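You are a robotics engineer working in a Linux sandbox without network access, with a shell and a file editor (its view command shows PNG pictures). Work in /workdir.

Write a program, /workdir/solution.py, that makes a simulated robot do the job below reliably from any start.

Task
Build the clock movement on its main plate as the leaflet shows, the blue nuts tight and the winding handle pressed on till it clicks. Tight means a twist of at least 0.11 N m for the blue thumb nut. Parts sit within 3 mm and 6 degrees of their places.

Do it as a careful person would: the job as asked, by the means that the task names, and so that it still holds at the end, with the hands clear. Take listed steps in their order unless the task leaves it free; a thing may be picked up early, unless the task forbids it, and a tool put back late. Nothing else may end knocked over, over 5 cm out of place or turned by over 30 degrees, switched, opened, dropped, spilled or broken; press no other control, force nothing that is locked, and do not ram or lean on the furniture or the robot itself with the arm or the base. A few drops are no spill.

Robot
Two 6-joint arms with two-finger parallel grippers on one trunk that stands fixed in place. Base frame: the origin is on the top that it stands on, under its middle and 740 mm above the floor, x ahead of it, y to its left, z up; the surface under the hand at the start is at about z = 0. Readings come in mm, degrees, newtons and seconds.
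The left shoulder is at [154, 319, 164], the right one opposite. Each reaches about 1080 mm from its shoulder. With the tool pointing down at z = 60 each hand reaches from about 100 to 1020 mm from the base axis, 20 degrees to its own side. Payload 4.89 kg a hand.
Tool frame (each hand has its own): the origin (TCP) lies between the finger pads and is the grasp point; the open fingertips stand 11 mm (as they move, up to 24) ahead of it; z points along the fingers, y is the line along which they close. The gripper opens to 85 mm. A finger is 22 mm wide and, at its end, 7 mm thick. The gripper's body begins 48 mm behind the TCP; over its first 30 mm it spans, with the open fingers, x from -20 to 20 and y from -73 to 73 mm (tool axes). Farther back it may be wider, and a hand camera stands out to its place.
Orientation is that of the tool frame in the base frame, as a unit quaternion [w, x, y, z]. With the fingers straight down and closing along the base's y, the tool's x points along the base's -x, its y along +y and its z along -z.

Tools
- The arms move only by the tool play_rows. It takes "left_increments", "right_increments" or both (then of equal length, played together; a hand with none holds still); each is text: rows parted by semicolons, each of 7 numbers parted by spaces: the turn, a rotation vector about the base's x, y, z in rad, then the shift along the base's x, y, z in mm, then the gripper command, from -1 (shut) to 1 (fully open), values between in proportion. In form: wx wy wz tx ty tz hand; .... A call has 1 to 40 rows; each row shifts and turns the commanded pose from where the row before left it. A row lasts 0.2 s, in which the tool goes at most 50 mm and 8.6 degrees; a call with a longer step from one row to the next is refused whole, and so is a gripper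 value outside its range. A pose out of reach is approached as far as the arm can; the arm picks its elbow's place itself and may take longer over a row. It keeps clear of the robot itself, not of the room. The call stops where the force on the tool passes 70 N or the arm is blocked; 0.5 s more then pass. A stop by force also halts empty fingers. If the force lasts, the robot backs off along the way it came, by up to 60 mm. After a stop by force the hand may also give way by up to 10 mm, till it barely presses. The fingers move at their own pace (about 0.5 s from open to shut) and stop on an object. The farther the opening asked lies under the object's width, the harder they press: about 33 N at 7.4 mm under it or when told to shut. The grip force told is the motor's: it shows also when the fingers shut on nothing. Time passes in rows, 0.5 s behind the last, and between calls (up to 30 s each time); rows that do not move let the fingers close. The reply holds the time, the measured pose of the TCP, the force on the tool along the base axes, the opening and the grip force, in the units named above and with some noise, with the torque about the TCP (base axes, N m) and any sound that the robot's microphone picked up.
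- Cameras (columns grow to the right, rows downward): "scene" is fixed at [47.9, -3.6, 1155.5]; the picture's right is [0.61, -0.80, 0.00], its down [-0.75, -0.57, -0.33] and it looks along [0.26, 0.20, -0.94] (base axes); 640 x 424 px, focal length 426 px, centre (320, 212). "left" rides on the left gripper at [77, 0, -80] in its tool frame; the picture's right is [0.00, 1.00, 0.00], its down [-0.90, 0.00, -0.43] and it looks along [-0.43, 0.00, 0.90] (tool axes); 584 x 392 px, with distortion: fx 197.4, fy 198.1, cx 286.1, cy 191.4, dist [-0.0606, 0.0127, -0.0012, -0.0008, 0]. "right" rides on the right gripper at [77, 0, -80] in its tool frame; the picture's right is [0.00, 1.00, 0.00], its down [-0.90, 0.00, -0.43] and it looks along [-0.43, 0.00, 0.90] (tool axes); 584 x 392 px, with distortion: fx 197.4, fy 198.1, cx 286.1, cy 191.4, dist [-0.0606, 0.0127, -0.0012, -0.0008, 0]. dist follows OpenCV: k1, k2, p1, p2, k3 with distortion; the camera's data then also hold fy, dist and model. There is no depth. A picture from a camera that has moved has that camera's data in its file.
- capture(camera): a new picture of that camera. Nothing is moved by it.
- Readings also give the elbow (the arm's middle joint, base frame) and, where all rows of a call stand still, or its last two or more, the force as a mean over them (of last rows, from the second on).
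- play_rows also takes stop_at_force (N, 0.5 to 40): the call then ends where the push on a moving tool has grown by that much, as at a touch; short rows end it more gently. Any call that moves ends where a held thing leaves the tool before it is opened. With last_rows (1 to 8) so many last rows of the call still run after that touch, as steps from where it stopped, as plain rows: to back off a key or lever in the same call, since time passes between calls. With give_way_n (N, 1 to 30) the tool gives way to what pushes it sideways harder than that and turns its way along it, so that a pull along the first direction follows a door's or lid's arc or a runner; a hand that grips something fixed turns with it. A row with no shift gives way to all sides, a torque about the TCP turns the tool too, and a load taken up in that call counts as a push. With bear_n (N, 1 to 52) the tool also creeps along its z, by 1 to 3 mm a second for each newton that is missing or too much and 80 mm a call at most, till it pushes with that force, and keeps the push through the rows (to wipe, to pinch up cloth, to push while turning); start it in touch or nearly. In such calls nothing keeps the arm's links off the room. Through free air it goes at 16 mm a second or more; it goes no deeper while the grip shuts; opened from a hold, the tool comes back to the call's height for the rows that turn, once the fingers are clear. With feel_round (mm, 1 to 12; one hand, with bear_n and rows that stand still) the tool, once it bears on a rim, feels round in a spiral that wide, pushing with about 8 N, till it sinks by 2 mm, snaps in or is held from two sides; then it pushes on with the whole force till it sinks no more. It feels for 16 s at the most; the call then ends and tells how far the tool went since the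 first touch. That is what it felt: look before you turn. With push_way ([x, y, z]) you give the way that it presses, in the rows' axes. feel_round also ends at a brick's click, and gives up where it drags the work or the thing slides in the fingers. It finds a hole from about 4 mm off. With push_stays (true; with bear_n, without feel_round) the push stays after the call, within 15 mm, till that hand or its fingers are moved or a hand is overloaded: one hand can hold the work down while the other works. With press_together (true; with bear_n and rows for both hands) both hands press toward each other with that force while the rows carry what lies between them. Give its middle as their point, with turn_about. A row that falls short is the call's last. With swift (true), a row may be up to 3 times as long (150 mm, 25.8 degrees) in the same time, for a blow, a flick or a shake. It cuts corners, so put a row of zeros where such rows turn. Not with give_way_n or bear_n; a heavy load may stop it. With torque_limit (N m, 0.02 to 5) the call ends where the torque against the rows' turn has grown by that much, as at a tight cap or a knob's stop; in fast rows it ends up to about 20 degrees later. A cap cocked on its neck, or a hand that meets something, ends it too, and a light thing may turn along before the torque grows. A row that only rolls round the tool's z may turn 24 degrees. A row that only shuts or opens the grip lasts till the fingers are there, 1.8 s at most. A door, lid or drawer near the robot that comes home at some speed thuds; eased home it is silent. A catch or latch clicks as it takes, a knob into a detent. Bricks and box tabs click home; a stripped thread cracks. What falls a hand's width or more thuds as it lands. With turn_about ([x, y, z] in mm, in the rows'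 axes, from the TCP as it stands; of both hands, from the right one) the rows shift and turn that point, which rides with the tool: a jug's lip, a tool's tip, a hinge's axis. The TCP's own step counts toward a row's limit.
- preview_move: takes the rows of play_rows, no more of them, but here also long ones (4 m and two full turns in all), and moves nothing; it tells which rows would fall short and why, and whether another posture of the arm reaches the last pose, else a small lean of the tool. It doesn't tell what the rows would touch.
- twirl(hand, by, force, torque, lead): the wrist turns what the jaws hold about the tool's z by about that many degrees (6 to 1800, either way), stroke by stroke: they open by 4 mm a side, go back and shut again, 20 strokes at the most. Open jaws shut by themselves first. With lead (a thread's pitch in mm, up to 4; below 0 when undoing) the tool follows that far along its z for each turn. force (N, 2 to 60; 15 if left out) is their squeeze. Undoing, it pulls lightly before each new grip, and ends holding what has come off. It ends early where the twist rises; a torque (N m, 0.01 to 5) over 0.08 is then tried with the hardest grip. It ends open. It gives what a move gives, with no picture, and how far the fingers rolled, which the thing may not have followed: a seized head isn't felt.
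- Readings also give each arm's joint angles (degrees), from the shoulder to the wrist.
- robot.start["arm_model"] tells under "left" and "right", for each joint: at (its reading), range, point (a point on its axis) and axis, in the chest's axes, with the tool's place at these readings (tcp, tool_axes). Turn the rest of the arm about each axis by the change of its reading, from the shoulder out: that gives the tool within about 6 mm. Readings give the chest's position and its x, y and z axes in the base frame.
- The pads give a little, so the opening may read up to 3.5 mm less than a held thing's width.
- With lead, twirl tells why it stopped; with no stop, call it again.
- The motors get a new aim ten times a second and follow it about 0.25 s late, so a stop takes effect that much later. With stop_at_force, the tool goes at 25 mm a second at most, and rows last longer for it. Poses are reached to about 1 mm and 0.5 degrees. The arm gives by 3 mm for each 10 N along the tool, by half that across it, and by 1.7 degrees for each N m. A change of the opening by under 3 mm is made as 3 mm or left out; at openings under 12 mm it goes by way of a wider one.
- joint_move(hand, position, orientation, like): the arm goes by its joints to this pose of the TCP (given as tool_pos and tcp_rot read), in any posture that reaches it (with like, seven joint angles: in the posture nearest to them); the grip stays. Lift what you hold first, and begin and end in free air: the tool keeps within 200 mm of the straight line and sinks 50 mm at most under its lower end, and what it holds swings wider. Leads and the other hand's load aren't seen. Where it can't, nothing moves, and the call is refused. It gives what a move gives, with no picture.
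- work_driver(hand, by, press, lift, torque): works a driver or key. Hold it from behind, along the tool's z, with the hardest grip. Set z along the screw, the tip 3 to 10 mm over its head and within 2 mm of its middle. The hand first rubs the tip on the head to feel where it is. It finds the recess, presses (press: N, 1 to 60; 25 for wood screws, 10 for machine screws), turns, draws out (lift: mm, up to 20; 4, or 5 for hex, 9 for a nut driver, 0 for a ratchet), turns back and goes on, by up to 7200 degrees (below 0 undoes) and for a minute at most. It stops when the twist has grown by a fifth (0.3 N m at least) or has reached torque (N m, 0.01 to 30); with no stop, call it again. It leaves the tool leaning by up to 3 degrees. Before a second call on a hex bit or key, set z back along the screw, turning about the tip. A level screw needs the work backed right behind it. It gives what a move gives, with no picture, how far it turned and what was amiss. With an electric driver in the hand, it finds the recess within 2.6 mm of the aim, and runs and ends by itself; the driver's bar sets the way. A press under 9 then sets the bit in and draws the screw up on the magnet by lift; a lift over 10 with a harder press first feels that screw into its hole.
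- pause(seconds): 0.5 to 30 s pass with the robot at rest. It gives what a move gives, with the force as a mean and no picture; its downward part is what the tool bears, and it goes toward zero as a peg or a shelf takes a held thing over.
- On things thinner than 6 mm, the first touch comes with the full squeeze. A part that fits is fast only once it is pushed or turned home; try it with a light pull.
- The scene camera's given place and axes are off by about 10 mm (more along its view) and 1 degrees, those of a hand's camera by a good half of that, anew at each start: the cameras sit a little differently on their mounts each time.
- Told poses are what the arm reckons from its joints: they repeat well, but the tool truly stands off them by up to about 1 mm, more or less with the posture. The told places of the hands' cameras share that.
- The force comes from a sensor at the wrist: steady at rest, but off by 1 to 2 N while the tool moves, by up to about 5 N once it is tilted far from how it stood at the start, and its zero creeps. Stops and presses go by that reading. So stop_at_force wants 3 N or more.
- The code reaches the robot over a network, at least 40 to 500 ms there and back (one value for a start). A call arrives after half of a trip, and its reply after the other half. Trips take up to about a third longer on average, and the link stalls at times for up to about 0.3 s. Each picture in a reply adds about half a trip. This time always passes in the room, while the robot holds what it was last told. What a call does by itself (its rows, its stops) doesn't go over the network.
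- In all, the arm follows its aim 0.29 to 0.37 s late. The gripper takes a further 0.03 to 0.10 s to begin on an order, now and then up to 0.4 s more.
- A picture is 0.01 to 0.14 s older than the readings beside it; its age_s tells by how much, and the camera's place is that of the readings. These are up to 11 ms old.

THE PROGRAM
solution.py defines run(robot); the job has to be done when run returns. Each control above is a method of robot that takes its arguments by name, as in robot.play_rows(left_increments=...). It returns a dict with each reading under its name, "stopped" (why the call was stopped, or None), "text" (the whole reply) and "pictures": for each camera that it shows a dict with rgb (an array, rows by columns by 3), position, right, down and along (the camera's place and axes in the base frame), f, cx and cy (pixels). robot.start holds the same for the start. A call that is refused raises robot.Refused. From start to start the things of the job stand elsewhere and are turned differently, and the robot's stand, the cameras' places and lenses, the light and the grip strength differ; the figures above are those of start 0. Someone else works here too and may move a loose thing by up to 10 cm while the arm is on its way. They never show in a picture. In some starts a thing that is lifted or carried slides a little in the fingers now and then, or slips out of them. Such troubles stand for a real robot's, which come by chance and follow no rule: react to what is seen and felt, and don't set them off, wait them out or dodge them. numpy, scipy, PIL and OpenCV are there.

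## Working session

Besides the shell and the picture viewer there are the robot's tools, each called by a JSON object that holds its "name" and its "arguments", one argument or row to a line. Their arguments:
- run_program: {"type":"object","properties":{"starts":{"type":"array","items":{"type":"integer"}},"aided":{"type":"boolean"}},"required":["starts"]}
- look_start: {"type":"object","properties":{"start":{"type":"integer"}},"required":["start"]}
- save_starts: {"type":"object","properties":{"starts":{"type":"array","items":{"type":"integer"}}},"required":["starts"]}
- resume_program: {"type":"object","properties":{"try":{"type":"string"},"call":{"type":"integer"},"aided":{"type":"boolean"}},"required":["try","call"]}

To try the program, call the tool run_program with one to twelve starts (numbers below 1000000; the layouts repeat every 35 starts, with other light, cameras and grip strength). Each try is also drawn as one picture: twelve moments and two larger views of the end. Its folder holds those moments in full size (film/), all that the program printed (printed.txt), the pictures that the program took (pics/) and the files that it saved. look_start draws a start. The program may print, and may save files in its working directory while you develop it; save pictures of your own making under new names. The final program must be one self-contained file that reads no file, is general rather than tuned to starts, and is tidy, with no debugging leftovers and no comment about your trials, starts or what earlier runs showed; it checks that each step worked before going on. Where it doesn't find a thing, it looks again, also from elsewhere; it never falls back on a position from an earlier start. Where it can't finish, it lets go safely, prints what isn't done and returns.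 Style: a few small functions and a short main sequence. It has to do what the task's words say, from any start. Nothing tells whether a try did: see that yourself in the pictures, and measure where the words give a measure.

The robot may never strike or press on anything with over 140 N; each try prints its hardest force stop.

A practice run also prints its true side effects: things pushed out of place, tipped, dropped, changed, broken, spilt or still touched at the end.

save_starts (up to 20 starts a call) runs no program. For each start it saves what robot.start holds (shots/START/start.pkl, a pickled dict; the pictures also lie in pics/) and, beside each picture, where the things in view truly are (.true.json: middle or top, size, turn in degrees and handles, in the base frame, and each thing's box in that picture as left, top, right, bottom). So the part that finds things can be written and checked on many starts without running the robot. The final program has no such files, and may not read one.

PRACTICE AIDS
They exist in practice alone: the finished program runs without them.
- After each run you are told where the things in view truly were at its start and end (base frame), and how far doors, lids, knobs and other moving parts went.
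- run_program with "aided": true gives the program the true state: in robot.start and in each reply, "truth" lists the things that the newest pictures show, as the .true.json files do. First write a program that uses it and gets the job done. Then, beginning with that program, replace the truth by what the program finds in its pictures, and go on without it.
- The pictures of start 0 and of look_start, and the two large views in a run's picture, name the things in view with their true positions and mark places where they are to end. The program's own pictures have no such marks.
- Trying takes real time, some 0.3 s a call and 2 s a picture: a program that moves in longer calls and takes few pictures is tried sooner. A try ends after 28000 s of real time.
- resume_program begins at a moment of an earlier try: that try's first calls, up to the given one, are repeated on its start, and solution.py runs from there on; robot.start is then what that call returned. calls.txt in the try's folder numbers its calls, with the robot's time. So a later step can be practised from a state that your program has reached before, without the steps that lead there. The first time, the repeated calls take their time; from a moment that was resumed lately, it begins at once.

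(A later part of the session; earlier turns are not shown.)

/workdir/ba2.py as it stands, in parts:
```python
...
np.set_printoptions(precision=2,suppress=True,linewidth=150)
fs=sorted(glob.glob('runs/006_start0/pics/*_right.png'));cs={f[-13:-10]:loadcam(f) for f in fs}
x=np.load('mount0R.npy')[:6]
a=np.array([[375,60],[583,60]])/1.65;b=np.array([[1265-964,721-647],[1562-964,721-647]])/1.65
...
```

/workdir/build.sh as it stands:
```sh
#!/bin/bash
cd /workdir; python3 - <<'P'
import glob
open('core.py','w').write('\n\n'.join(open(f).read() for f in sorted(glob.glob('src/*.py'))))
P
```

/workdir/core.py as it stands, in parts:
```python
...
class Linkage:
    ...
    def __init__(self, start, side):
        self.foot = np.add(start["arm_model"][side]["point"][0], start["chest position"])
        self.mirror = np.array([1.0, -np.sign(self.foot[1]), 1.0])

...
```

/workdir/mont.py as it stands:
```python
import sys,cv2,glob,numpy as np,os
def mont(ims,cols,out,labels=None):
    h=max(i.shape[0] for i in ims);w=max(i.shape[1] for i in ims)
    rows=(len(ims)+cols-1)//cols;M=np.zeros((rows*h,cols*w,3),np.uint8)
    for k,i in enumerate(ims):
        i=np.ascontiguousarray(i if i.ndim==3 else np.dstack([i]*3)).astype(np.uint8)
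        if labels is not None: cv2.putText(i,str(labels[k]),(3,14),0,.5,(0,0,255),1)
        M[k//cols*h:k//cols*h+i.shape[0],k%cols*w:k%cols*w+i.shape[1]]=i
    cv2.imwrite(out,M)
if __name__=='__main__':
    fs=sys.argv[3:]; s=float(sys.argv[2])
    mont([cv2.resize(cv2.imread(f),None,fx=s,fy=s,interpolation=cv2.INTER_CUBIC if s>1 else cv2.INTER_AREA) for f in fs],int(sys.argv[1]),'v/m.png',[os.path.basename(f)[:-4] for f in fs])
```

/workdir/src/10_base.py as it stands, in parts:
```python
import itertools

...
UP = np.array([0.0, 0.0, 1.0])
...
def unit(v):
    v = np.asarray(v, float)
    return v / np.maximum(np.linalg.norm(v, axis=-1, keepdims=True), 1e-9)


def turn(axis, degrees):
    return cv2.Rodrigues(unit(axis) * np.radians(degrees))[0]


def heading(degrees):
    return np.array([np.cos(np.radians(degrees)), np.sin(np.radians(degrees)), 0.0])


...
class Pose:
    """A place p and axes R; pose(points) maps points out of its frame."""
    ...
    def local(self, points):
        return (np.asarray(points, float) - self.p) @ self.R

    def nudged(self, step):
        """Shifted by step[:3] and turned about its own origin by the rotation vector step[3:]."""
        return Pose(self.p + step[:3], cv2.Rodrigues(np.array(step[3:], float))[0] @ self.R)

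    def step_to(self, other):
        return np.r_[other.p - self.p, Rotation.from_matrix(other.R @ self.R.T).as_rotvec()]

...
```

View /workdir/v/m1.png

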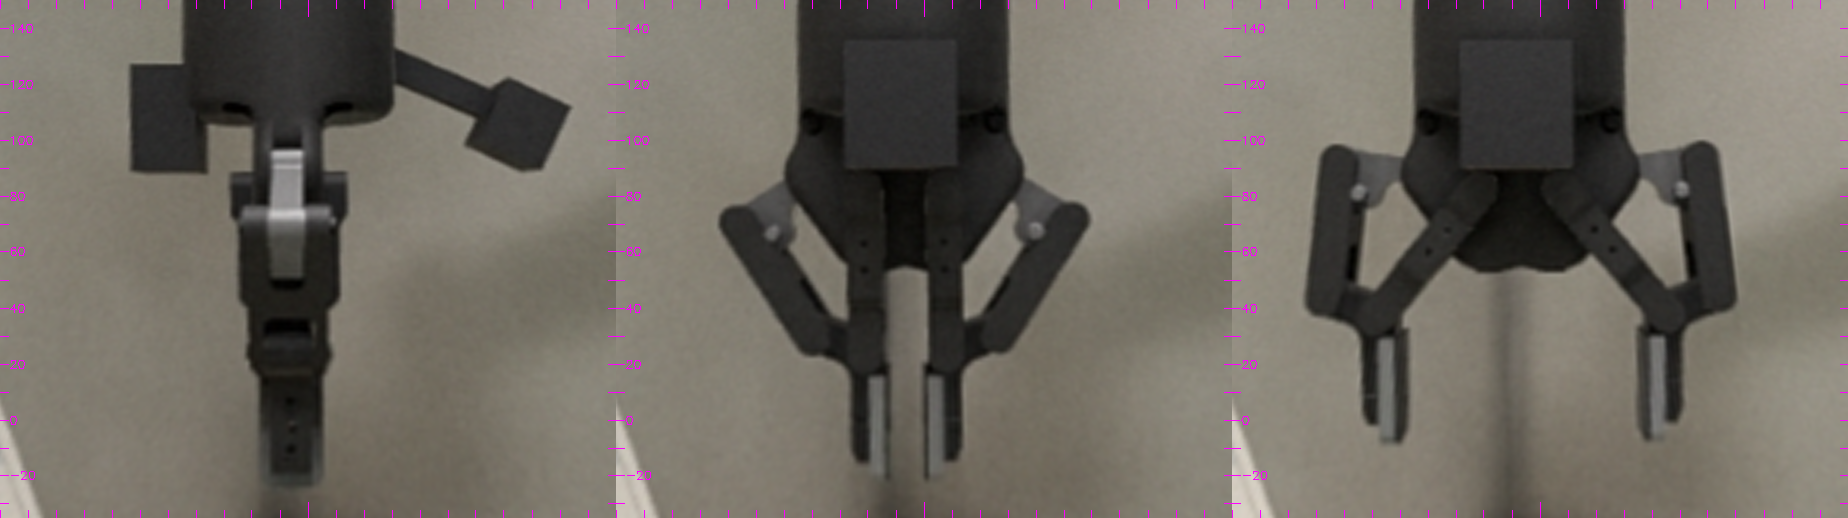

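View /workdir/v/m.png

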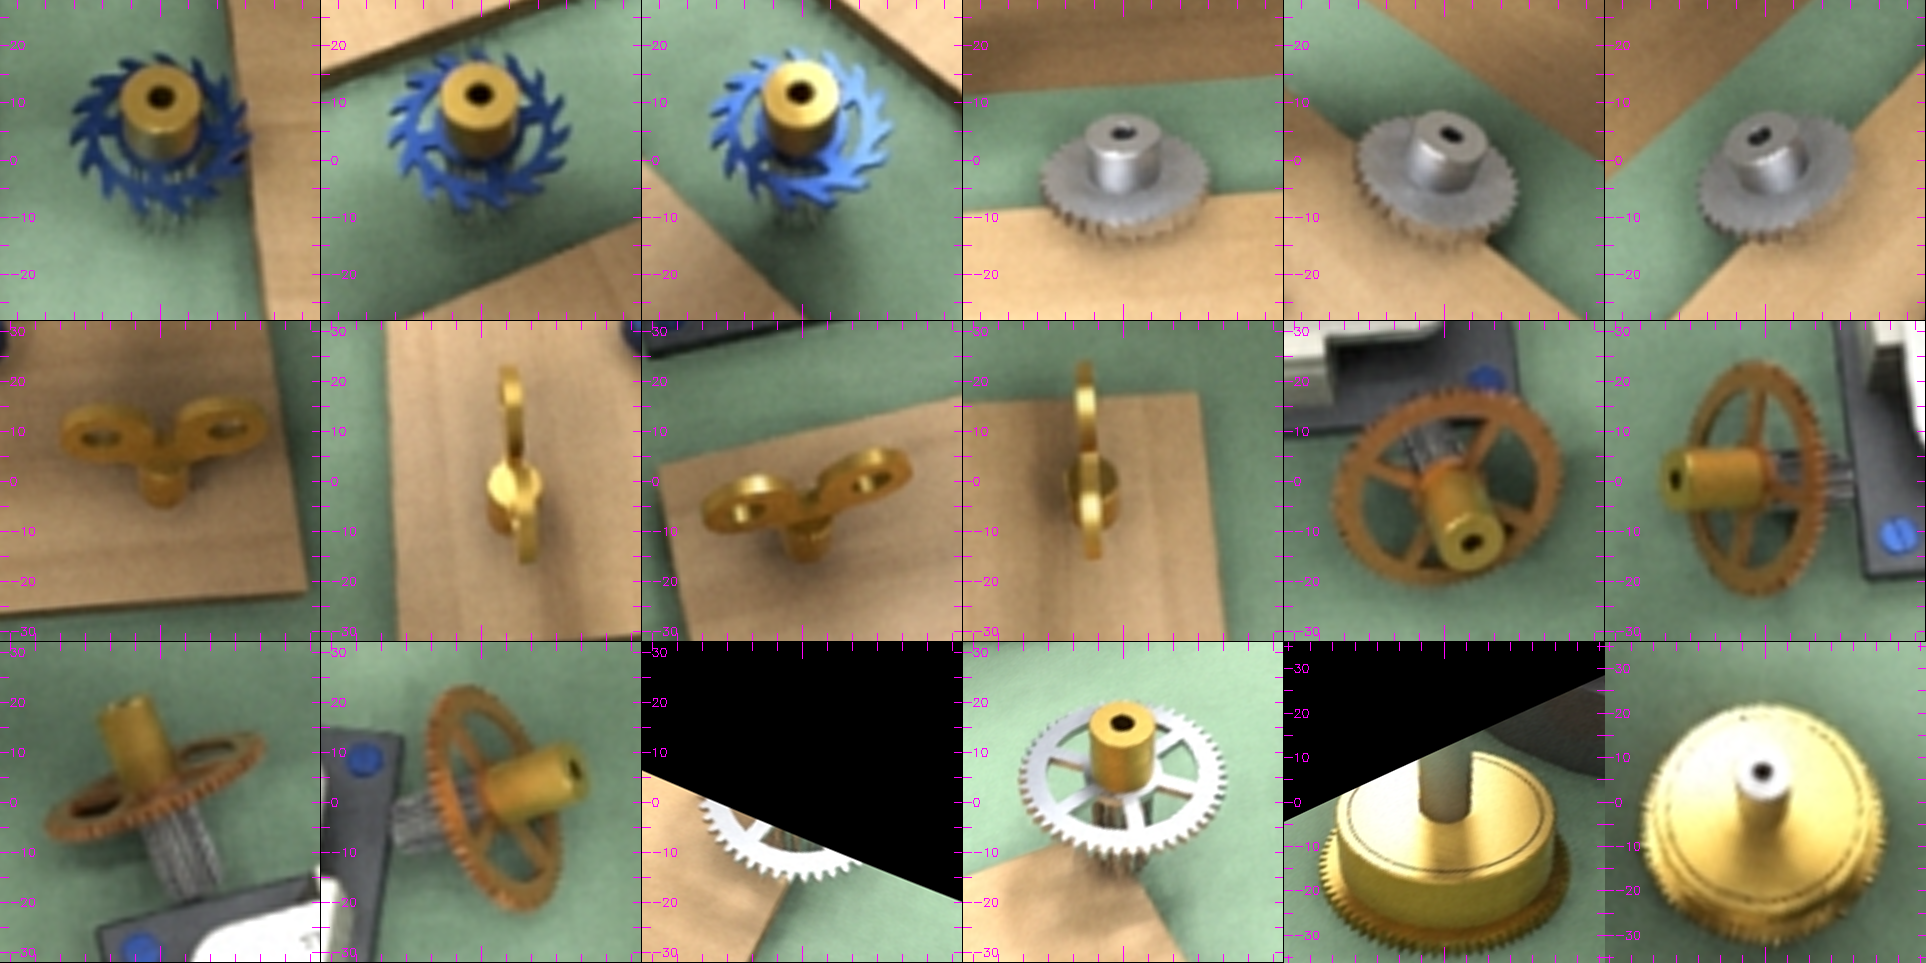

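```bash
cd /workdir; cat > src/20_solids.py <<'E'
# ---------------------------------------------------------------- solid shapes


class Solid:
    """A box, or an upright cylinder with an optional bore; half holds its half sizes."""

    def __init__(self, pose, half, colour, is_round=False, bore=0.0):
        self.pose, self.half, self.colour = pose, np.array(half, float), colour
        self.is_round, self.bore = is_round, bore

    def moved(self, pose):
        return Solid(pose @ self.pose, self.half, self.colour, self.is_round, self.bore)

    def distance(self, points):
        q = np.abs(self.pose.local(points))
        if self.is_round:
            q = np.stack([np.hypot(q[..., 0], q[..., 1]), q[..., 2]], -1) - self.half[1:]
        else:
            q = q - self.half
        return np.linalg.norm(np.maximum(q, 0), axis=-1) + np.minimum(q.max(-1), 0)

    def entry(self, eye, rays, grow=0.0):
        """How many ray lengths from the eye each ray enters the solid; inf where it misses."""
        o, d, half = self.pose.local(eye), rays @ self.pose.R + 1e-9, self.half + grow
        near, far = (-np.sign(d) * half - o) / d, (np.sign(d) * half - o) / d
        if not self.is_round:
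            near, far = near.max(-1), far.min(-1)
            return np.where((near < far) & (near > 0), near, np.inf)
        square = d[..., 0] ** 2 + d[..., 1] ** 2
        middle = -(d[..., :2] @ o[:2]) / square
        miss = o[:2] @ o[:2] - middle ** 2 * square
        chord = np.sqrt(np.maximum(half[0] ** 2 - miss, 0) / square)
        near, far = np.maximum(near[..., 2], middle - chord), np.minimum(far[..., 2], middle + chord)
        if self.bore:
            chord = np.sqrt(np.maximum((self.bore - np.min(grow)) ** 2 - miss, 0) / square)
            near = np.where(np.abs(near - middle) < chord, middle + chord, near)
        return np.where((near < far) & (near > 0), near, np.inf)

    def outline(self, eye, spacing):
        """Points on the edges, and on the flanks as seen from the eye, with their tangents."""
        points, tangents = [], []
        if self.is_round:
            for radius, end in itertools.product({self.half[0], self.bore} - {0}, (-1, 1)):
                a = np.linspace(0, 2 * np.pi, max(12, int(6.3 * radius / spacing)), endpoint=False)
                points.append(np.c_[radius * np.cos(a), radius * np.sin(a), 0 * a + end * self.half[2]])
                tangents.append(np.c_[-np.sin(a), np.cos(a), 0 * a])
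            x, y, _ = self.pose.local(eye)
            spread = np.degrees(np.arccos(min(1, self.half[0] / max(np.hypot(x, y), 1e-6))))
            lines = [(self.half[0] * heading(np.degrees(np.arctan2(y, x)) + s * spread), 2) for s in (-1, 1)]
        else:
            lines = [(self.half * np.roll([0, a, b], k), k) for k in range(3) for a in (-1, 1) for b in (-1, 1)]
        for middle, k in lines:
            count = int(2 * self.half[k] / spacing)
            along = ((np.arange(count) + 0.5) / max(count, 1) * 2 - 1) * self.half[k]
            points.append(middle + np.outer(along, np.eye(3)[k]))
            tangents.append(np.tile(np.eye(3)[k], (count, 1)))
        return self.pose(np.vstack(points)), np.vstack(tangents) @ self.pose.R.T

    def skin(self, spacing):
        """Points all over the surface."""
        counts = [int(np.ceil(2 * h / spacing)) + 1 for h in self.half]
        grid = np.stack(np.meshgrid(*[np.linspace(-1, 1, n) for n in counts]), -1).reshape(-1, 3)
        grid = grid[np.abs(grid).max(1) == 1]
        if self.is_round:
            grid[:, :2] = unit(grid[:, :2]) * np.abs(grid[:, :2]).max(1, keepdims=True)
        return self.pose(grid * self.half)


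def drum(diameter, bottom, top, colour=None, bore=0.0, at=(0, 0)):
    half = (diameter / 2, diameter / 2, (top - bottom) / 2)
    return Solid(Pose((*at, (top + bottom) / 2)), half, colour, True, bore / 2)


def block(x, y, z, colour=None):
    spans = np.sort([x, y, z], axis=1)
    return Solid(Pose(spans.mean(1)), (spans[:, 1] - spans[:, 0]) / 2, colour)


def bar(a, b, width, depth, colour=None, normal=UP):
    a, b = np.array(a, float), np.array(b, float)
    axes = np.c_[unit(b - a), np.cross(normal, unit(b - a)), normal]
    return Solid(Pose((a + b) / 2, axes), (np.linalg.norm(b - a) / 2, width / 2, depth / 2), colour)


def placed(solids, pose):
    return [solid.moved(pose) for solid in solids]


def distance(solids, points):
    return np.min([solid.distance(points) for solid in solids], axis=0)


def skin(solids, spacing):
    return np.vstack([solid.skin(spacing) for solid in solids])


def fingertip(opening):
    """How far the fingertips stand ahead of the TCP."""
    return np.sqrt(57.15 ** 2 - (opening / 2 - 5) ** 2) - 32.5


def gripper(opening):
    """The hand in its tool frame, pads first."""
    tip, pad = fingertip(opening), opening / 2
    across = np.array([1.0, 0, 0])
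    solids = [block((-11, 11), (s * pad, s * (pad + 7)), (tip - 37, tip)) for s in (-1, 1)]
    for s in (-1, 1):
        solids += [block((-10, 10), (s * (pad + 6), s * (pad + 14)), (tip - 42, tip - 5)),
                   block((-15, 15), (s * pad, s * (pad + 33)), (tip - 57, tip - 40)),
                   bar((0, s * (pad + 26), tip - 45), (0, s * (62 + pad / 5), -70 - pad * 0.6), 16, 36, normal=across),
                   bar((0, s * (pad + 8), tip - 42), (0, s * 13, -80), 14, 40, normal=across)]
    return solids + [block((-20, 20), (-42, 42), (-103, -48)), drum(77, -150, -101),
                     block((-58, -30), (-18, 18), (-126, -85)), block((40, 100), (-17, 17), (-122, -82))]
E
cat > src/30_kit.py <<'E'
# ---------------------------------------------------------------- the kit, in mm

BRASS, COPPER, STEEL, BLUE, WOOD, MAT = range(6)

# Places on the main plate: x to the right and y away, as in the leaflet's view from above.
ARBORS = {"barrel": (-57.4, -8.4), "centre": (-29.5, 11.8), "third": (-4.3, -6.5), "fourth": (10.4, 17.8),
          "escape": (34.3, 22.3), "fork": (47.3, 3.0), "balance": (63.5, -19.4)}
STUDS = [(-85.75, -41.0), (-35.5, 49.9), (-9.9, -44.9), (87.8, 11.1)]
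PLATE_TOP, COLLAR_TOP, ARBOR_TOP, STUD_TOP, BARREL_ARBOR_TOP = 26.0, 28.0, 76.5, 85.0, 91.0
PLATE = ([block((-112, 112), (-72, 72), (0, 6), STEEL),
          block((-98, 98), (-49, 49), (23, PLATE_TOP), STEEL), block((-86, 86), (-61, 61), (23, PLATE_TOP), STEEL)]
         + [drum(24, 23, PLATE_TOP, STEEL, at=(x, y)) for x in (-86, 86) for y in (-49, 49)]
         + [block((x - 9, x + 9), (y * 61.5, y * 67.5), (6, 26), STEEL) for x in (-63, 63) for y in (-1, 1)]
         + [drum(8, 6, 7.5, BLUE, at=(x, y)) for x in (-104, 104) for y in (-64, 64)]
         + [drum(8, PLATE_TOP, COLLAR_TOP, BRASS, at=at) for at in ARBORS.values()]
         + [drum(3.4, COLLAR_TOP, BARREL_ARBOR_TOP if name == "barrel" else ARBOR_TOP, STEEL, at=at)
            for name, at in ARBORS.items()]
         + [drum(4.8, PLATE_TOP, STUD_TOP, STEEL, at=at) for at in STUDS])
E
cat > src/35_vision.py <<'E'
# ---------------------------------------------------------------- seeing


class View:
    """A hand camera's picture. The hand's mount corrects the camera's told place."""

    def __init__(self, picture, hand):
        self.hand, self.tool, self.opening = hand, hand.pose, hand.width
        axes = np.array([picture["right"], picture["down"], picture["along"]], float).T
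        self.told = Pose(picture["position"], Rotation.from_matrix(axes).as_matrix())
        self.focal = np.array([picture["f"], picture.get("fy", picture["f"])])
        self.centre = np.array([picture["cx"], picture["cy"]])
        self.lens = np.array(picture.get("dist", np.zeros(5)), float)
        self.rgb = np.array(picture["rgb"], np.uint8)
        self.size = np.array(self.rgb.shape[1::-1])

    @property
    def pose(self):
        return self.told @ self.hand.mount

    def project(self, points):
        q = self.pose.local(points)
        depth = np.maximum(q[..., 2], 1e-3)
        x, y = np.clip(q[..., 0] / depth, -2, 2), np.clip(q[..., 1] / depth, -2, 2)
        k1, k2, p1, p2, k3 = self.lens
        r2 = x * x + y * y
        gain = 1 + r2 * (k1 + r2 * (k2 + r2 * k3))
        bent = [x * gain + 2 * p1 * x * y + p2 * (r2 + 2 * x * x), y * gain + 2 * p2 * x * y + p1 * (r2 + 2 * y * y)]
        return np.stack(bent, -1) * self.focal + self.centre

    def rays(self, pixels):
        matrix = np.r_[np.c_[np.diag(self.focal), self.centre], [[0, 0, 1]]]
        flat = cv2.undistortPointsIter(np.reshape(pixels, (-1, 1, 2)).astype(float), matrix, self.lens, None, None,
                                       (cv2.TERM_CRITERIA_COUNT, 12, 0))[:, 0]
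        return (np.c_[flat, np.ones(len(flat))] @ self.pose.R.T).reshape(*np.shape(pixels)[:-1], 3)

    def holds(self, pixels, border=3):
        return ((pixels > border) & (pixels < self.size - 1 - border)).all(-1)

    @functools.cached_property
    def own_hand(self):
        return placed(gripper(self.opening), self.tool)

    @functools.cached_property
    def slopes(self):
        """Gradients of brightness and of two colour differences."""
        mix = np.array([[0.33, 0.34, 0.33], [0.9, -0.9, 0], [0.45, 0.45, -0.9]], np.float32)
        image = cv2.GaussianBlur(np.float32(self.rgb) ** 0.7 @ mix.T, (0, 0), 0.6)
        return [cv2.Scharr(image, -1, *order, scale=1 / 32) for order in ((1, 0), (0, 1))]

    def contrast(self, pixels, normals):
        dx, dy = (sample(slope, pixels, cv2.INTER_CUBIC) for slope in self.slopes)
        return np.linalg.norm(dx * normals[..., :1] + dy * normals[..., 1:], axis=-1)


def sample(image, pixels, how=cv2.INTER_LINEAR):
    """The image at a 2-D array of pixel places."""
    return cv2.remap(image, np.float32(pixels), None, how)


def visible_edges(view, solids, screens=(), spacing=1.5):
    """Edge points of the solids that show in the view, with their pixels and normals in the picture."""
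    eye = view.pose.p
    outlines = [solid.outline(eye, spacing) for solid in solids]
    points, tangents = (np.vstack(column) for column in zip(*outlines))
    owner = np.concatenate([np.full(len(own), i) for i, (own, _) in enumerate(outlines)])
    colour = np.array([solid.colour for solid in solids])[owner]
    pixels = view.project(points)
    shown = view.holds(pixels)
    for i, solid in enumerate(solids):
        shown &= solid.entry(eye, points - eye, -0.15) > 1
        shown &= (owner == i) | (colour != solid.colour) | (solid.distance(points + 0.3 * unit(points - eye)) > -0.05)
    for solid in (*view.own_hand, *screens):
        shown &= solid.entry(eye, points - eye, 0.8) > 1
    along = view.project(points + 0.1 * tangents) - pixels
    return points[shown], pixels[shown], unit(along[shown, ::-1] * [1, -1])


def edge_offsets(view, pixels, normals, reach):
    """How far the picture's nearest strong edge lies from each point along its normal, and its weight."""
    steps = np.arange(-reach - 0.5, reach + 0.6, 0.5)
    profile = view.contrast(pixels[:, None] + steps[:, None] * normals[:, None], normals[:, None])
    before, here, after = profile[:, :-2], profile[:, 1:-1], profile[:, 2:]
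    merit = (here > before) * (here >= after) * np.sqrt(here) * np.exp(-(steps[1:-1] / reach) ** 2)
    best = np.arange(len(pixels)), merit.argmax(1)
    before, here, after = before[best], here[best], after[best]
    fine = np.clip(0.25 * (after - before) / np.maximum(2 * here - before - after, 1e-6), -0.25, 0.25)
    return steps[1:-1][best[1]] + fine, (merit[best] > 0) * here ** 2 / (here ** 2 + 0.6)


def edge_equations(view, solids, origin, reach, screens, spacing):
    """Rows (effect of a pose step about origin), pixel offsets and weights for one view."""
    points, pixels, normals = visible_edges(view, solids, screens, spacing)
    if len(points) == 0:
        return np.zeros((0, 6)), np.zeros(0), np.zeros(0)
    pull = np.stack([((view.project(points + 0.1 * e) - pixels) * normals).sum(1) * 10 for e in np.eye(3)], 1)
    return np.c_[pull, np.cross(points - origin, pull)], *edge_offsets(view, pixels, normals, reach)


def robust_step(rows, offsets, weights, reach, slack, strayed):
    """The step that best explains the offsets, while the total change stays near its slack."""
    step, prior = np.zeros(rows.shape[1]), 1 / np.square(slack)
    for scale in (reach, reach / 2, reach / 3.5, reach / 3.5):
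        w = weights / (1 + ((offsets - rows @ step) / scale) ** 2) ** 2
        step = np.linalg.solve(rows.T * w @ rows + np.diag(prior), rows.T * w @ offsets - prior * strayed)
    return step


def fit_edges(shape, pose, views, slack, reaches=(4, 3, 2, 1.5, 1.5), screens=(), spacing=1.5):
    """Moves the shape onto the views' edges; slack is how freely (mm, rad), in the base's axes."""
    start = pose
    for reach in reaches:
        solids = placed(shape, pose)
        equations = [edge_equations(view, solids, pose.p, reach, screens, spacing) for view in views]
        rows, offsets, weights = (np.concatenate(column) for column in zip(*equations))
        pose = pose.nudged(robust_step(rows, offsets, weights, reach, slack, start.step_to(pose)))
    return pose


def edge_support(shape, pose, views, screens=(), spacing=1.5):
    """The share of the shape's visible edges that the views bear out."""
    found = [edge_equations(view, placed(shape, pose), pose.p, 2, screens, spacing)[1:] for view in views]
    offsets, weights = (np.concatenate(column) for column in zip(*found))
    return float((weights * np.exp(-(offsets / 0.9) ** 2)).sum() / (len(offsets) + 5))


def picture_shift(view, solids, reach, spacing=3):
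    """Edge points of the solids, and the pixel shift that lays them best on the picture's edges."""
    points, pixels, normals = visible_edges(view, solids, spacing=spacing)
    shifts = np.array(list(itertools.product(range(-reach, reach + 1), repeat=2)))
    if len(points) == 0:
        return points, np.zeros(2)
    strength = view.contrast(pixels[:, None] + shifts, normals[:, None])
    return points, shifts[(strength / (strength + 2)).sum(0).argmax()]


def calibrate(hand, plate, views):
    """Finds the camera's true mount and the plate's pose together; returns the latter."""
    slack = np.array([30, 30, 2, 0.004, 0.004, 0.2, 8, 8, 8, 0.02, 0.02, 0.02])
    strayed = np.zeros(12)
    for round_, reach in enumerate((12, 12, 4, 3, 2, 1.5, 1.5)):
        solids, equations = placed(PLATE, plate), []
        for view in views:
            rows, offsets, weights = edge_equations(view, solids, view.pose.p, reach, (), 3)
            if round_ < 2:
                offsets = visible_edges(view, solids, spacing=3)[2] @ picture_shift(view, solids, 18 - 10 * round_)[1]
                weights = np.ones(len(offsets))
            on_plate = np.c_[rows[:, :3], rows[:, 3:] + np.cross(view.pose.p - plate.p, rows[:, :3])]
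            on_mount = -np.c_[rows[:, :3] @ view.told.R, rows[:, 3:] @ view.told.R]
            equations.append((np.c_[on_plate, on_mount], offsets, weights * (0.01 if round_ < 2 else 0.1)))
        step = robust_step(*(np.concatenate(column) for column in zip(*equations)), reach, slack, strayed)
        plate, hand.mount, strayed = plate.nudged(step[:6]), hand.mount.nudged(step[6:]), strayed + step
    return plate
E
sed -i 's/^import itertools/import functools\nimport itertools/' src/10_base.py
cat > dv.py <<'E'
"""offline helpers"""
import json,glob,pickle,types,os
from core import *
from mont import mont
np.set_printoptions(precision=2,suppress=True,linewidth=160)
def fakehand(x=None):
    h=types.SimpleNamespace(mount=Pose(),pose=None,width=85.)
    if x is not None: h.mount=Pose(x[3:6],Rotation.from_rotvec(x[:3]).as_matrix())
    return h
def pngview(f,hand,width=85.):
    c=json.load(open(f[:-4]+'.json'));c['rgb']=cv2.imread(f)[:,:,::-1]
    A=np.array([c['right'],c['down'],c['along']]).T;N=np.array([[0,1,0],[-.9026,0,-.4305],[-.4305,0,.9026]]).T
    R=A@N.T;hand.pose=Pose(c['position']-R@[77,0,-79.5],R);hand.width=width
    v=View(c,hand);v.name=os.path.basename(f)[:3];return v
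def overlay(v,solids,centre=None,r=40,sc=4,spacing=1.5,screens=(),raw=False):
    im=v.rgb[:,:,::-1];o=np.zeros(2,int)
    if centre is not None:
        o=np.round(v.project(centre)).astype(int)-r
        im=cv2.getRectSubPix(np.ascontiguousarray(im),(2*r+1,2*r+1),tuple(map(float,o+r)))
    im=cv2.resize(im,None,fx=sc,fy=sc,interpolation=cv2.INTER_CUBIC)
    if not raw and len(solids):
        p,px,n=visible_edges(v,solids,screens,spacing)
        for q in (px-o+.5)*sc-.5: cv2.circle(im,tuple(np.round(q*16).astype(int)),10,(255,0,255),-1,cv2.LINE_AA,4)
    return im
E
./build.sh; cat > t.py <<'E'
from dv import *
import time
h=fakehand();fs=sorted(glob.glob('runs/006_start0/pics/*_right.png'));V={f[-13:-10]:pngview(f,h) for f in fs}
for ks in (['003','013','018','043'],['003','013','018','043','061','066'],list(V)[1:25]):
    h.mount=Pose();t=time.time()
    P=calibrate(h,Pose([296,66,0],turn(UP,-90)),[V[k] for k in ks]);print(P.p,Pose(R=turn(UP,-90)).step_to(P)[3:]*57.3,Pose().step_to(h.mount)*[1,1,1,57.3,57.3,57.3],edge_support(PLATE,P,[V[k] for k in ks],spacing=3),time.time()-t)
mont([overlay(V[k],placed(PLATE,P),P.p+[0,0,20],150,3,3) for k in('016','061')],2,'v/m.png')
E
python3 t.py
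```

```text
[291.39  70.08   0.06] [ 0.01  0.07 -0.42] [ 5.54 -0.45  0.98  0.15 -0.34 -0.31] 0.6703728379984657 1.8230059146881104
[291.38  70.13   0.93] [ 0.03  0.08 -0.26] [ 5.33 -0.53  0.06  0.04 -0.25 -0.48] 0.5969938939544485 2.514716148376465
[291.33  70.18   2.44] [ 0.02  0.05 -0.02] [ 5.13  0.85 -1.06  0.22 -0.17 -0.65] 0.6143220337749251 10.413844108581543
```

View /workdir/v/m.png

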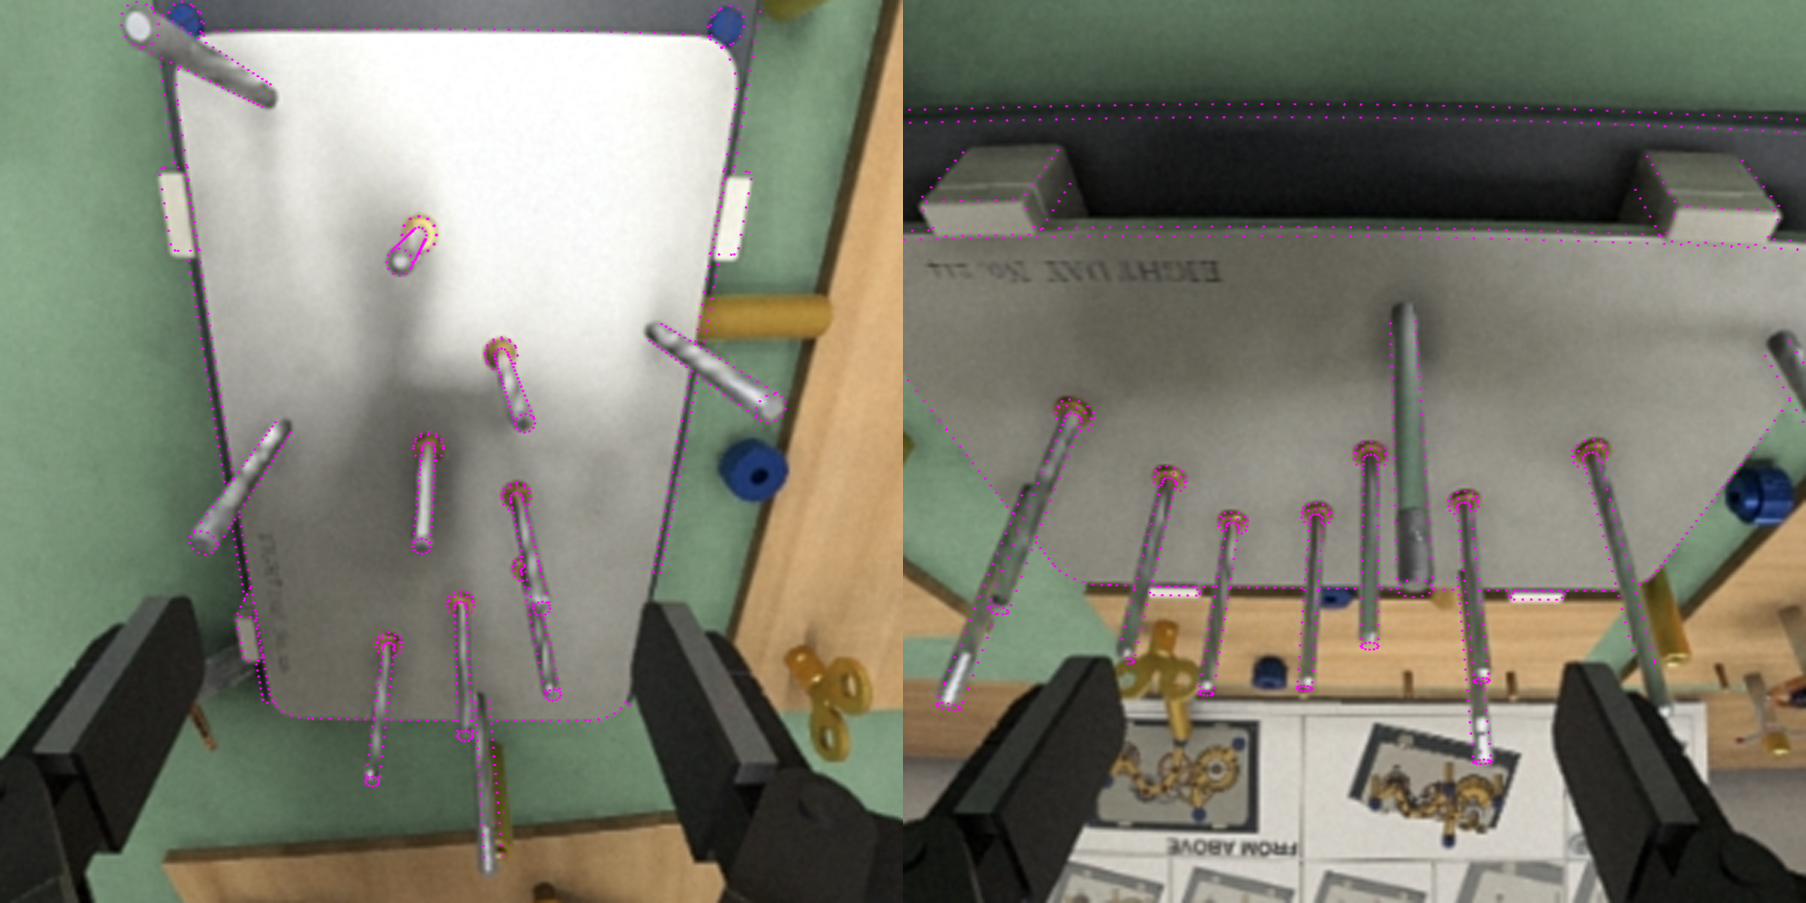

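```bash
cd /workdir; cat >> dv.py <<'E'
def dimfit(make,par,groups,reaches=(3,2,2,1.5,1.5,1.5),spacing=2,mount=None,sig=None,quiet=False):
    """groups: list of [pose, views, slack6]; fits named dims (and poses, and mount of hand)"""
    names=list(par);x=np.array([par[n] for n in names],float);x0=x.copy();n=len(x);G=len(groups)
    for reach in reaches:
        base=make(dict(zip(names,x)));pert=[make(dict(zip(names,x+.05*e))) for e in np.eye(n)]
        A=[];B=[];W=[]
        for gi,(pose,views,sl) in enumerate(groups):
            sol=placed(base,pose)
            for v in views:
                pts,px,nr=visible_edges(v,sol,(),spacing)
                if not len(pts): continue
                rows,off,w=edge_equations(v,sol,pose.p,reach,(),spacing)
                allp=[s.outline(v.pose.p,spacing)[0] for s in sol];own=np.concatenate([np.full(len(a),i) for i,a in enumerate(allp)]);allp=np.vstack(allp)
                from scipy.spatial import cKDTree
                own=own[cKDTree(allp).query(pts)[1]]
                J=np.zeros((len(pts),n+6*G+6));J[:,n+6*gi:n+6*gi+6]=rows
                if mount is not None:
                    J[:,-6:]=-np.c_[rows[:,:3]@v.told.R,(rows[:,3:]+np.cross(pose.p-v.pose.p,rows[:,:3]))@v.told.R]
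                for i,s in enumerate(sol):
                    m=own==i
                    if not m.any(): continue
                    loc=s.pose.local(pts[m]);inner=s.is_round&(np.hypot(loc[:,0],loc[:,1])<s.half[0]-.01)
                    for k in range(n):
                        t=pert[k][i];b=base[i]
                        if np.array_equal(t.half,b.half) and np.array_equal(t.pose.p,b.pose.p) and t.bore==b.bore and np.array_equal(t.pose.R,b.pose.R): continue
                        l=loc*t.half/b.half
                        if s.bore: l[inner,:2]=loc[inner,:2]*t.bore/b.bore
                        J[m,k]=(((pose@t.pose)(l)-pts[m])*rows[m,:3]).sum(1)/.05
                A.append(J);B.append(off);W.append(w)
        slack=np.r_[[(sig or {}).get(k,2.) for k in names],np.concatenate([g[2] for g in groups]),[5,5,5,.02,.02,.02]]
        st=robust_step(np.vstack(A),np.concatenate(B),np.concatenate(W),reach,slack,np.r_[x-x0,np.zeros(6*G+6)])
        x+=st[:n]
        for gi,g in enumerate(groups): g[0]=g[0].nudged(st[n+6*gi:n+6*gi+6])
        if mount is not None: mount.mount=mount.mount.nudged(st[-6:])
    out={k:round(float(v),2) for k,v in zip(names,x)}
    if not quiet: print(out,[(g[0].p,round(g[0].tilt,1)) for g in groups])
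    return out
E
cat > t.py <<'E'
from dv import *
x=np.load('mount0R.npy');h=fakehand(x);fs=sorted(glob.glob('runs/006_start0/pics/*_right.png'));V={f[-13:-10]:pngview(f,h) for f in fs}
def make(p):
    g=lambda k:p[k]
    X,Y,r,T=p['X'],p['Y'],p['r'],p['T']
    return ([block((-p['bx'],p['bx']),(-p['by'],p['by']),(0,p['bz']),STEEL),block((-X,X),(r-Y,Y-r),(p['T0'],T),STEEL),block((r-X,X-r),(-Y,Y),(p['T0'],T),STEEL)]
      +[drum(2*r,p['T0'],T,STEEL,at=(a*(X-r),b*(Y-r))) for a in(-1,1) for b in(-1,1)]
      +[block((a*p['cx']-p['cw'],a*p['cx']+p['cw']),(b*p['c0'],b*p['c1']),(6,p['cz']),STEEL) for a in(-1,1) for b in(-1,1)]
      +[drum(p['sd'],p['bz'],p['sz'],BLUE,at=(a*p['sx'],b*p['sy'])) for a in(-1,1) for b in(-1,1)]
      +[drum(p['cd'],T,p['ct'],BRASS,at=(p[f'x{i}'],p[f'y{i}'])) for i in range(7)]
      +[drum(p['ad'],p['ct'],p['at'] if i else p['at0'],STEEL,at=(p[f'x{i}'],p[f'y{i}'])) for i in range(7)]
      +[drum(p['td'],T,p['tt'],STEEL,at=(p[f'x{i}'],p[f'y{i}'])) for i in range(7,11)])
par=dict(X=98,Y=61,r=12,T=26,T0=23,bx=110,by=70,bz=6,cx=63,cw=9,c0=61.5,c1=67.5,cz=26,sd=8,sz=7.5,sx=104,sy=64,cd=8,ct=28,ad=3.4,at=75.5,at0=90,td=4.8,tt=84.5)
for i,q in enumerate(list(ARBORS.values())+STUDS): par[f'x{i}'],par[f'y{i}']=q
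vs=list(V.values())[1:26];g=[[Pose([291.4,70.1,0],turn(UP,-90)),vs,[5,5,1e-3,.01,.01,.02]]]
par=dimfit(make,par,g,spacing=2.5);print(edge_support(make(par),g[0][0],vs,spacing=3))
par=dimfit(make,par,g,spacing=2.5,mount=h,reaches=(2,1.5,1.5,1.5));print(edge_support(make(par),g[0][0],vs,spacing=3),Pose().step_to(h.mount)*[1,1,1,57.3,57.3,57.3],Pose(R=turn(UP,-90)).step_to(g[0][0])[3:]*57.3)
mont([overlay(V[k],placed(make(par),g[0][0]),g[0][0].p+[0,0,20],150,3,3) for k in('006','061')],2,'v/m.png')
E
time python3 t.py
```

```text
{'X': 97.86, 'Y': 60.88, 'r': 10.35, 'T': 26.45, 'T0': 22.73, 'bx': 110.7, 'by': 70.21, 'bz': 4.54, 'cx': 61.91, 'cw': 8.84, 'c0': 61.54, 'c1': 66.75, 'cz': 28.33, 'sd': 7.33, 'sz': 7.45, 'sx': 104.1, 'sy': 63.86, 'cd': 8.14, 'ct': 27.23, 'ad': 3.71, 'at': 75.45, 'at0': 90.58, 'td': 4.64, 'tt': 84.29, 'x0': -57.79, 'y0': -8.0, 'x1': -29.66, 'y1': 11.74, 'x2': -4.15, 'y2': -6.2, 'x3': 9.81, 'y3': 18.1, 'x4': 34.23, 'y4': 22.27, 'x5': 47.31, 'y5': 3.6, 'x6': 63.35, 'y6': -19.4, 'x7': -85.86, 'y7': -40.96, 'x8': -35.87, 'y8': 49.77, 'x9': -10.05, 'y9': -44.78, 'x10': 86.92, 'y10': 10.09} [(array([291.25,  70.04,   0.  ]), np.float64(0.1))]
0.6313126462876089
{'X': 98.0, 'Y': 61.01, 'r': 10.38, 'T': 26.15, 'T0': 22.53, 'bx': 111.07, 'by': 70.44, 'bz': 3.55, 'cx': 62.05, 'cw': 8.88, 'c0': 61.63, 'c1': 66.89, 'cz': 27.92, 'sd': 7.42, 'sz': 7.27, 'sx': 104.14, 'sy': 63.98, 'cd': 8.2, 'ct': 26.79, 'ad': 3.76, 'at': 75.17, 'at0': 90.37, 'td': 4.62, 'tt': 83.81, 'x0': -57.95, 'y0': -8.06, 'x1': -29.74, 'y1': 11.78, 'x2': -4.21, 'y2': -6.21, 'x3': 9.8, 'y3': 18.09, 'x4': 34.28, 'y4': 22.39, 'x5': 47.43, 'y5': 3.63, 'x6': 63.52, 'y6': -19.36, 'x7': -85.99, 'y7': -41.05, 'x8': -35.94, 'y8': 49.95, 'x9': -10.01, 'y9': -44.91, 'x10': 87.27, 'y10': 10.24} [(array([291.29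,  70.1 ,   0.  ]), np.float64(0.1))]
0.6363713451390146 [ 5.09 -0.64  1.14  0.12 -0.16 -0.68] [ 0.07 -0.03 -0.01]
real	0m19.889s
user	0m21.161s
sys	0m0.258s
```

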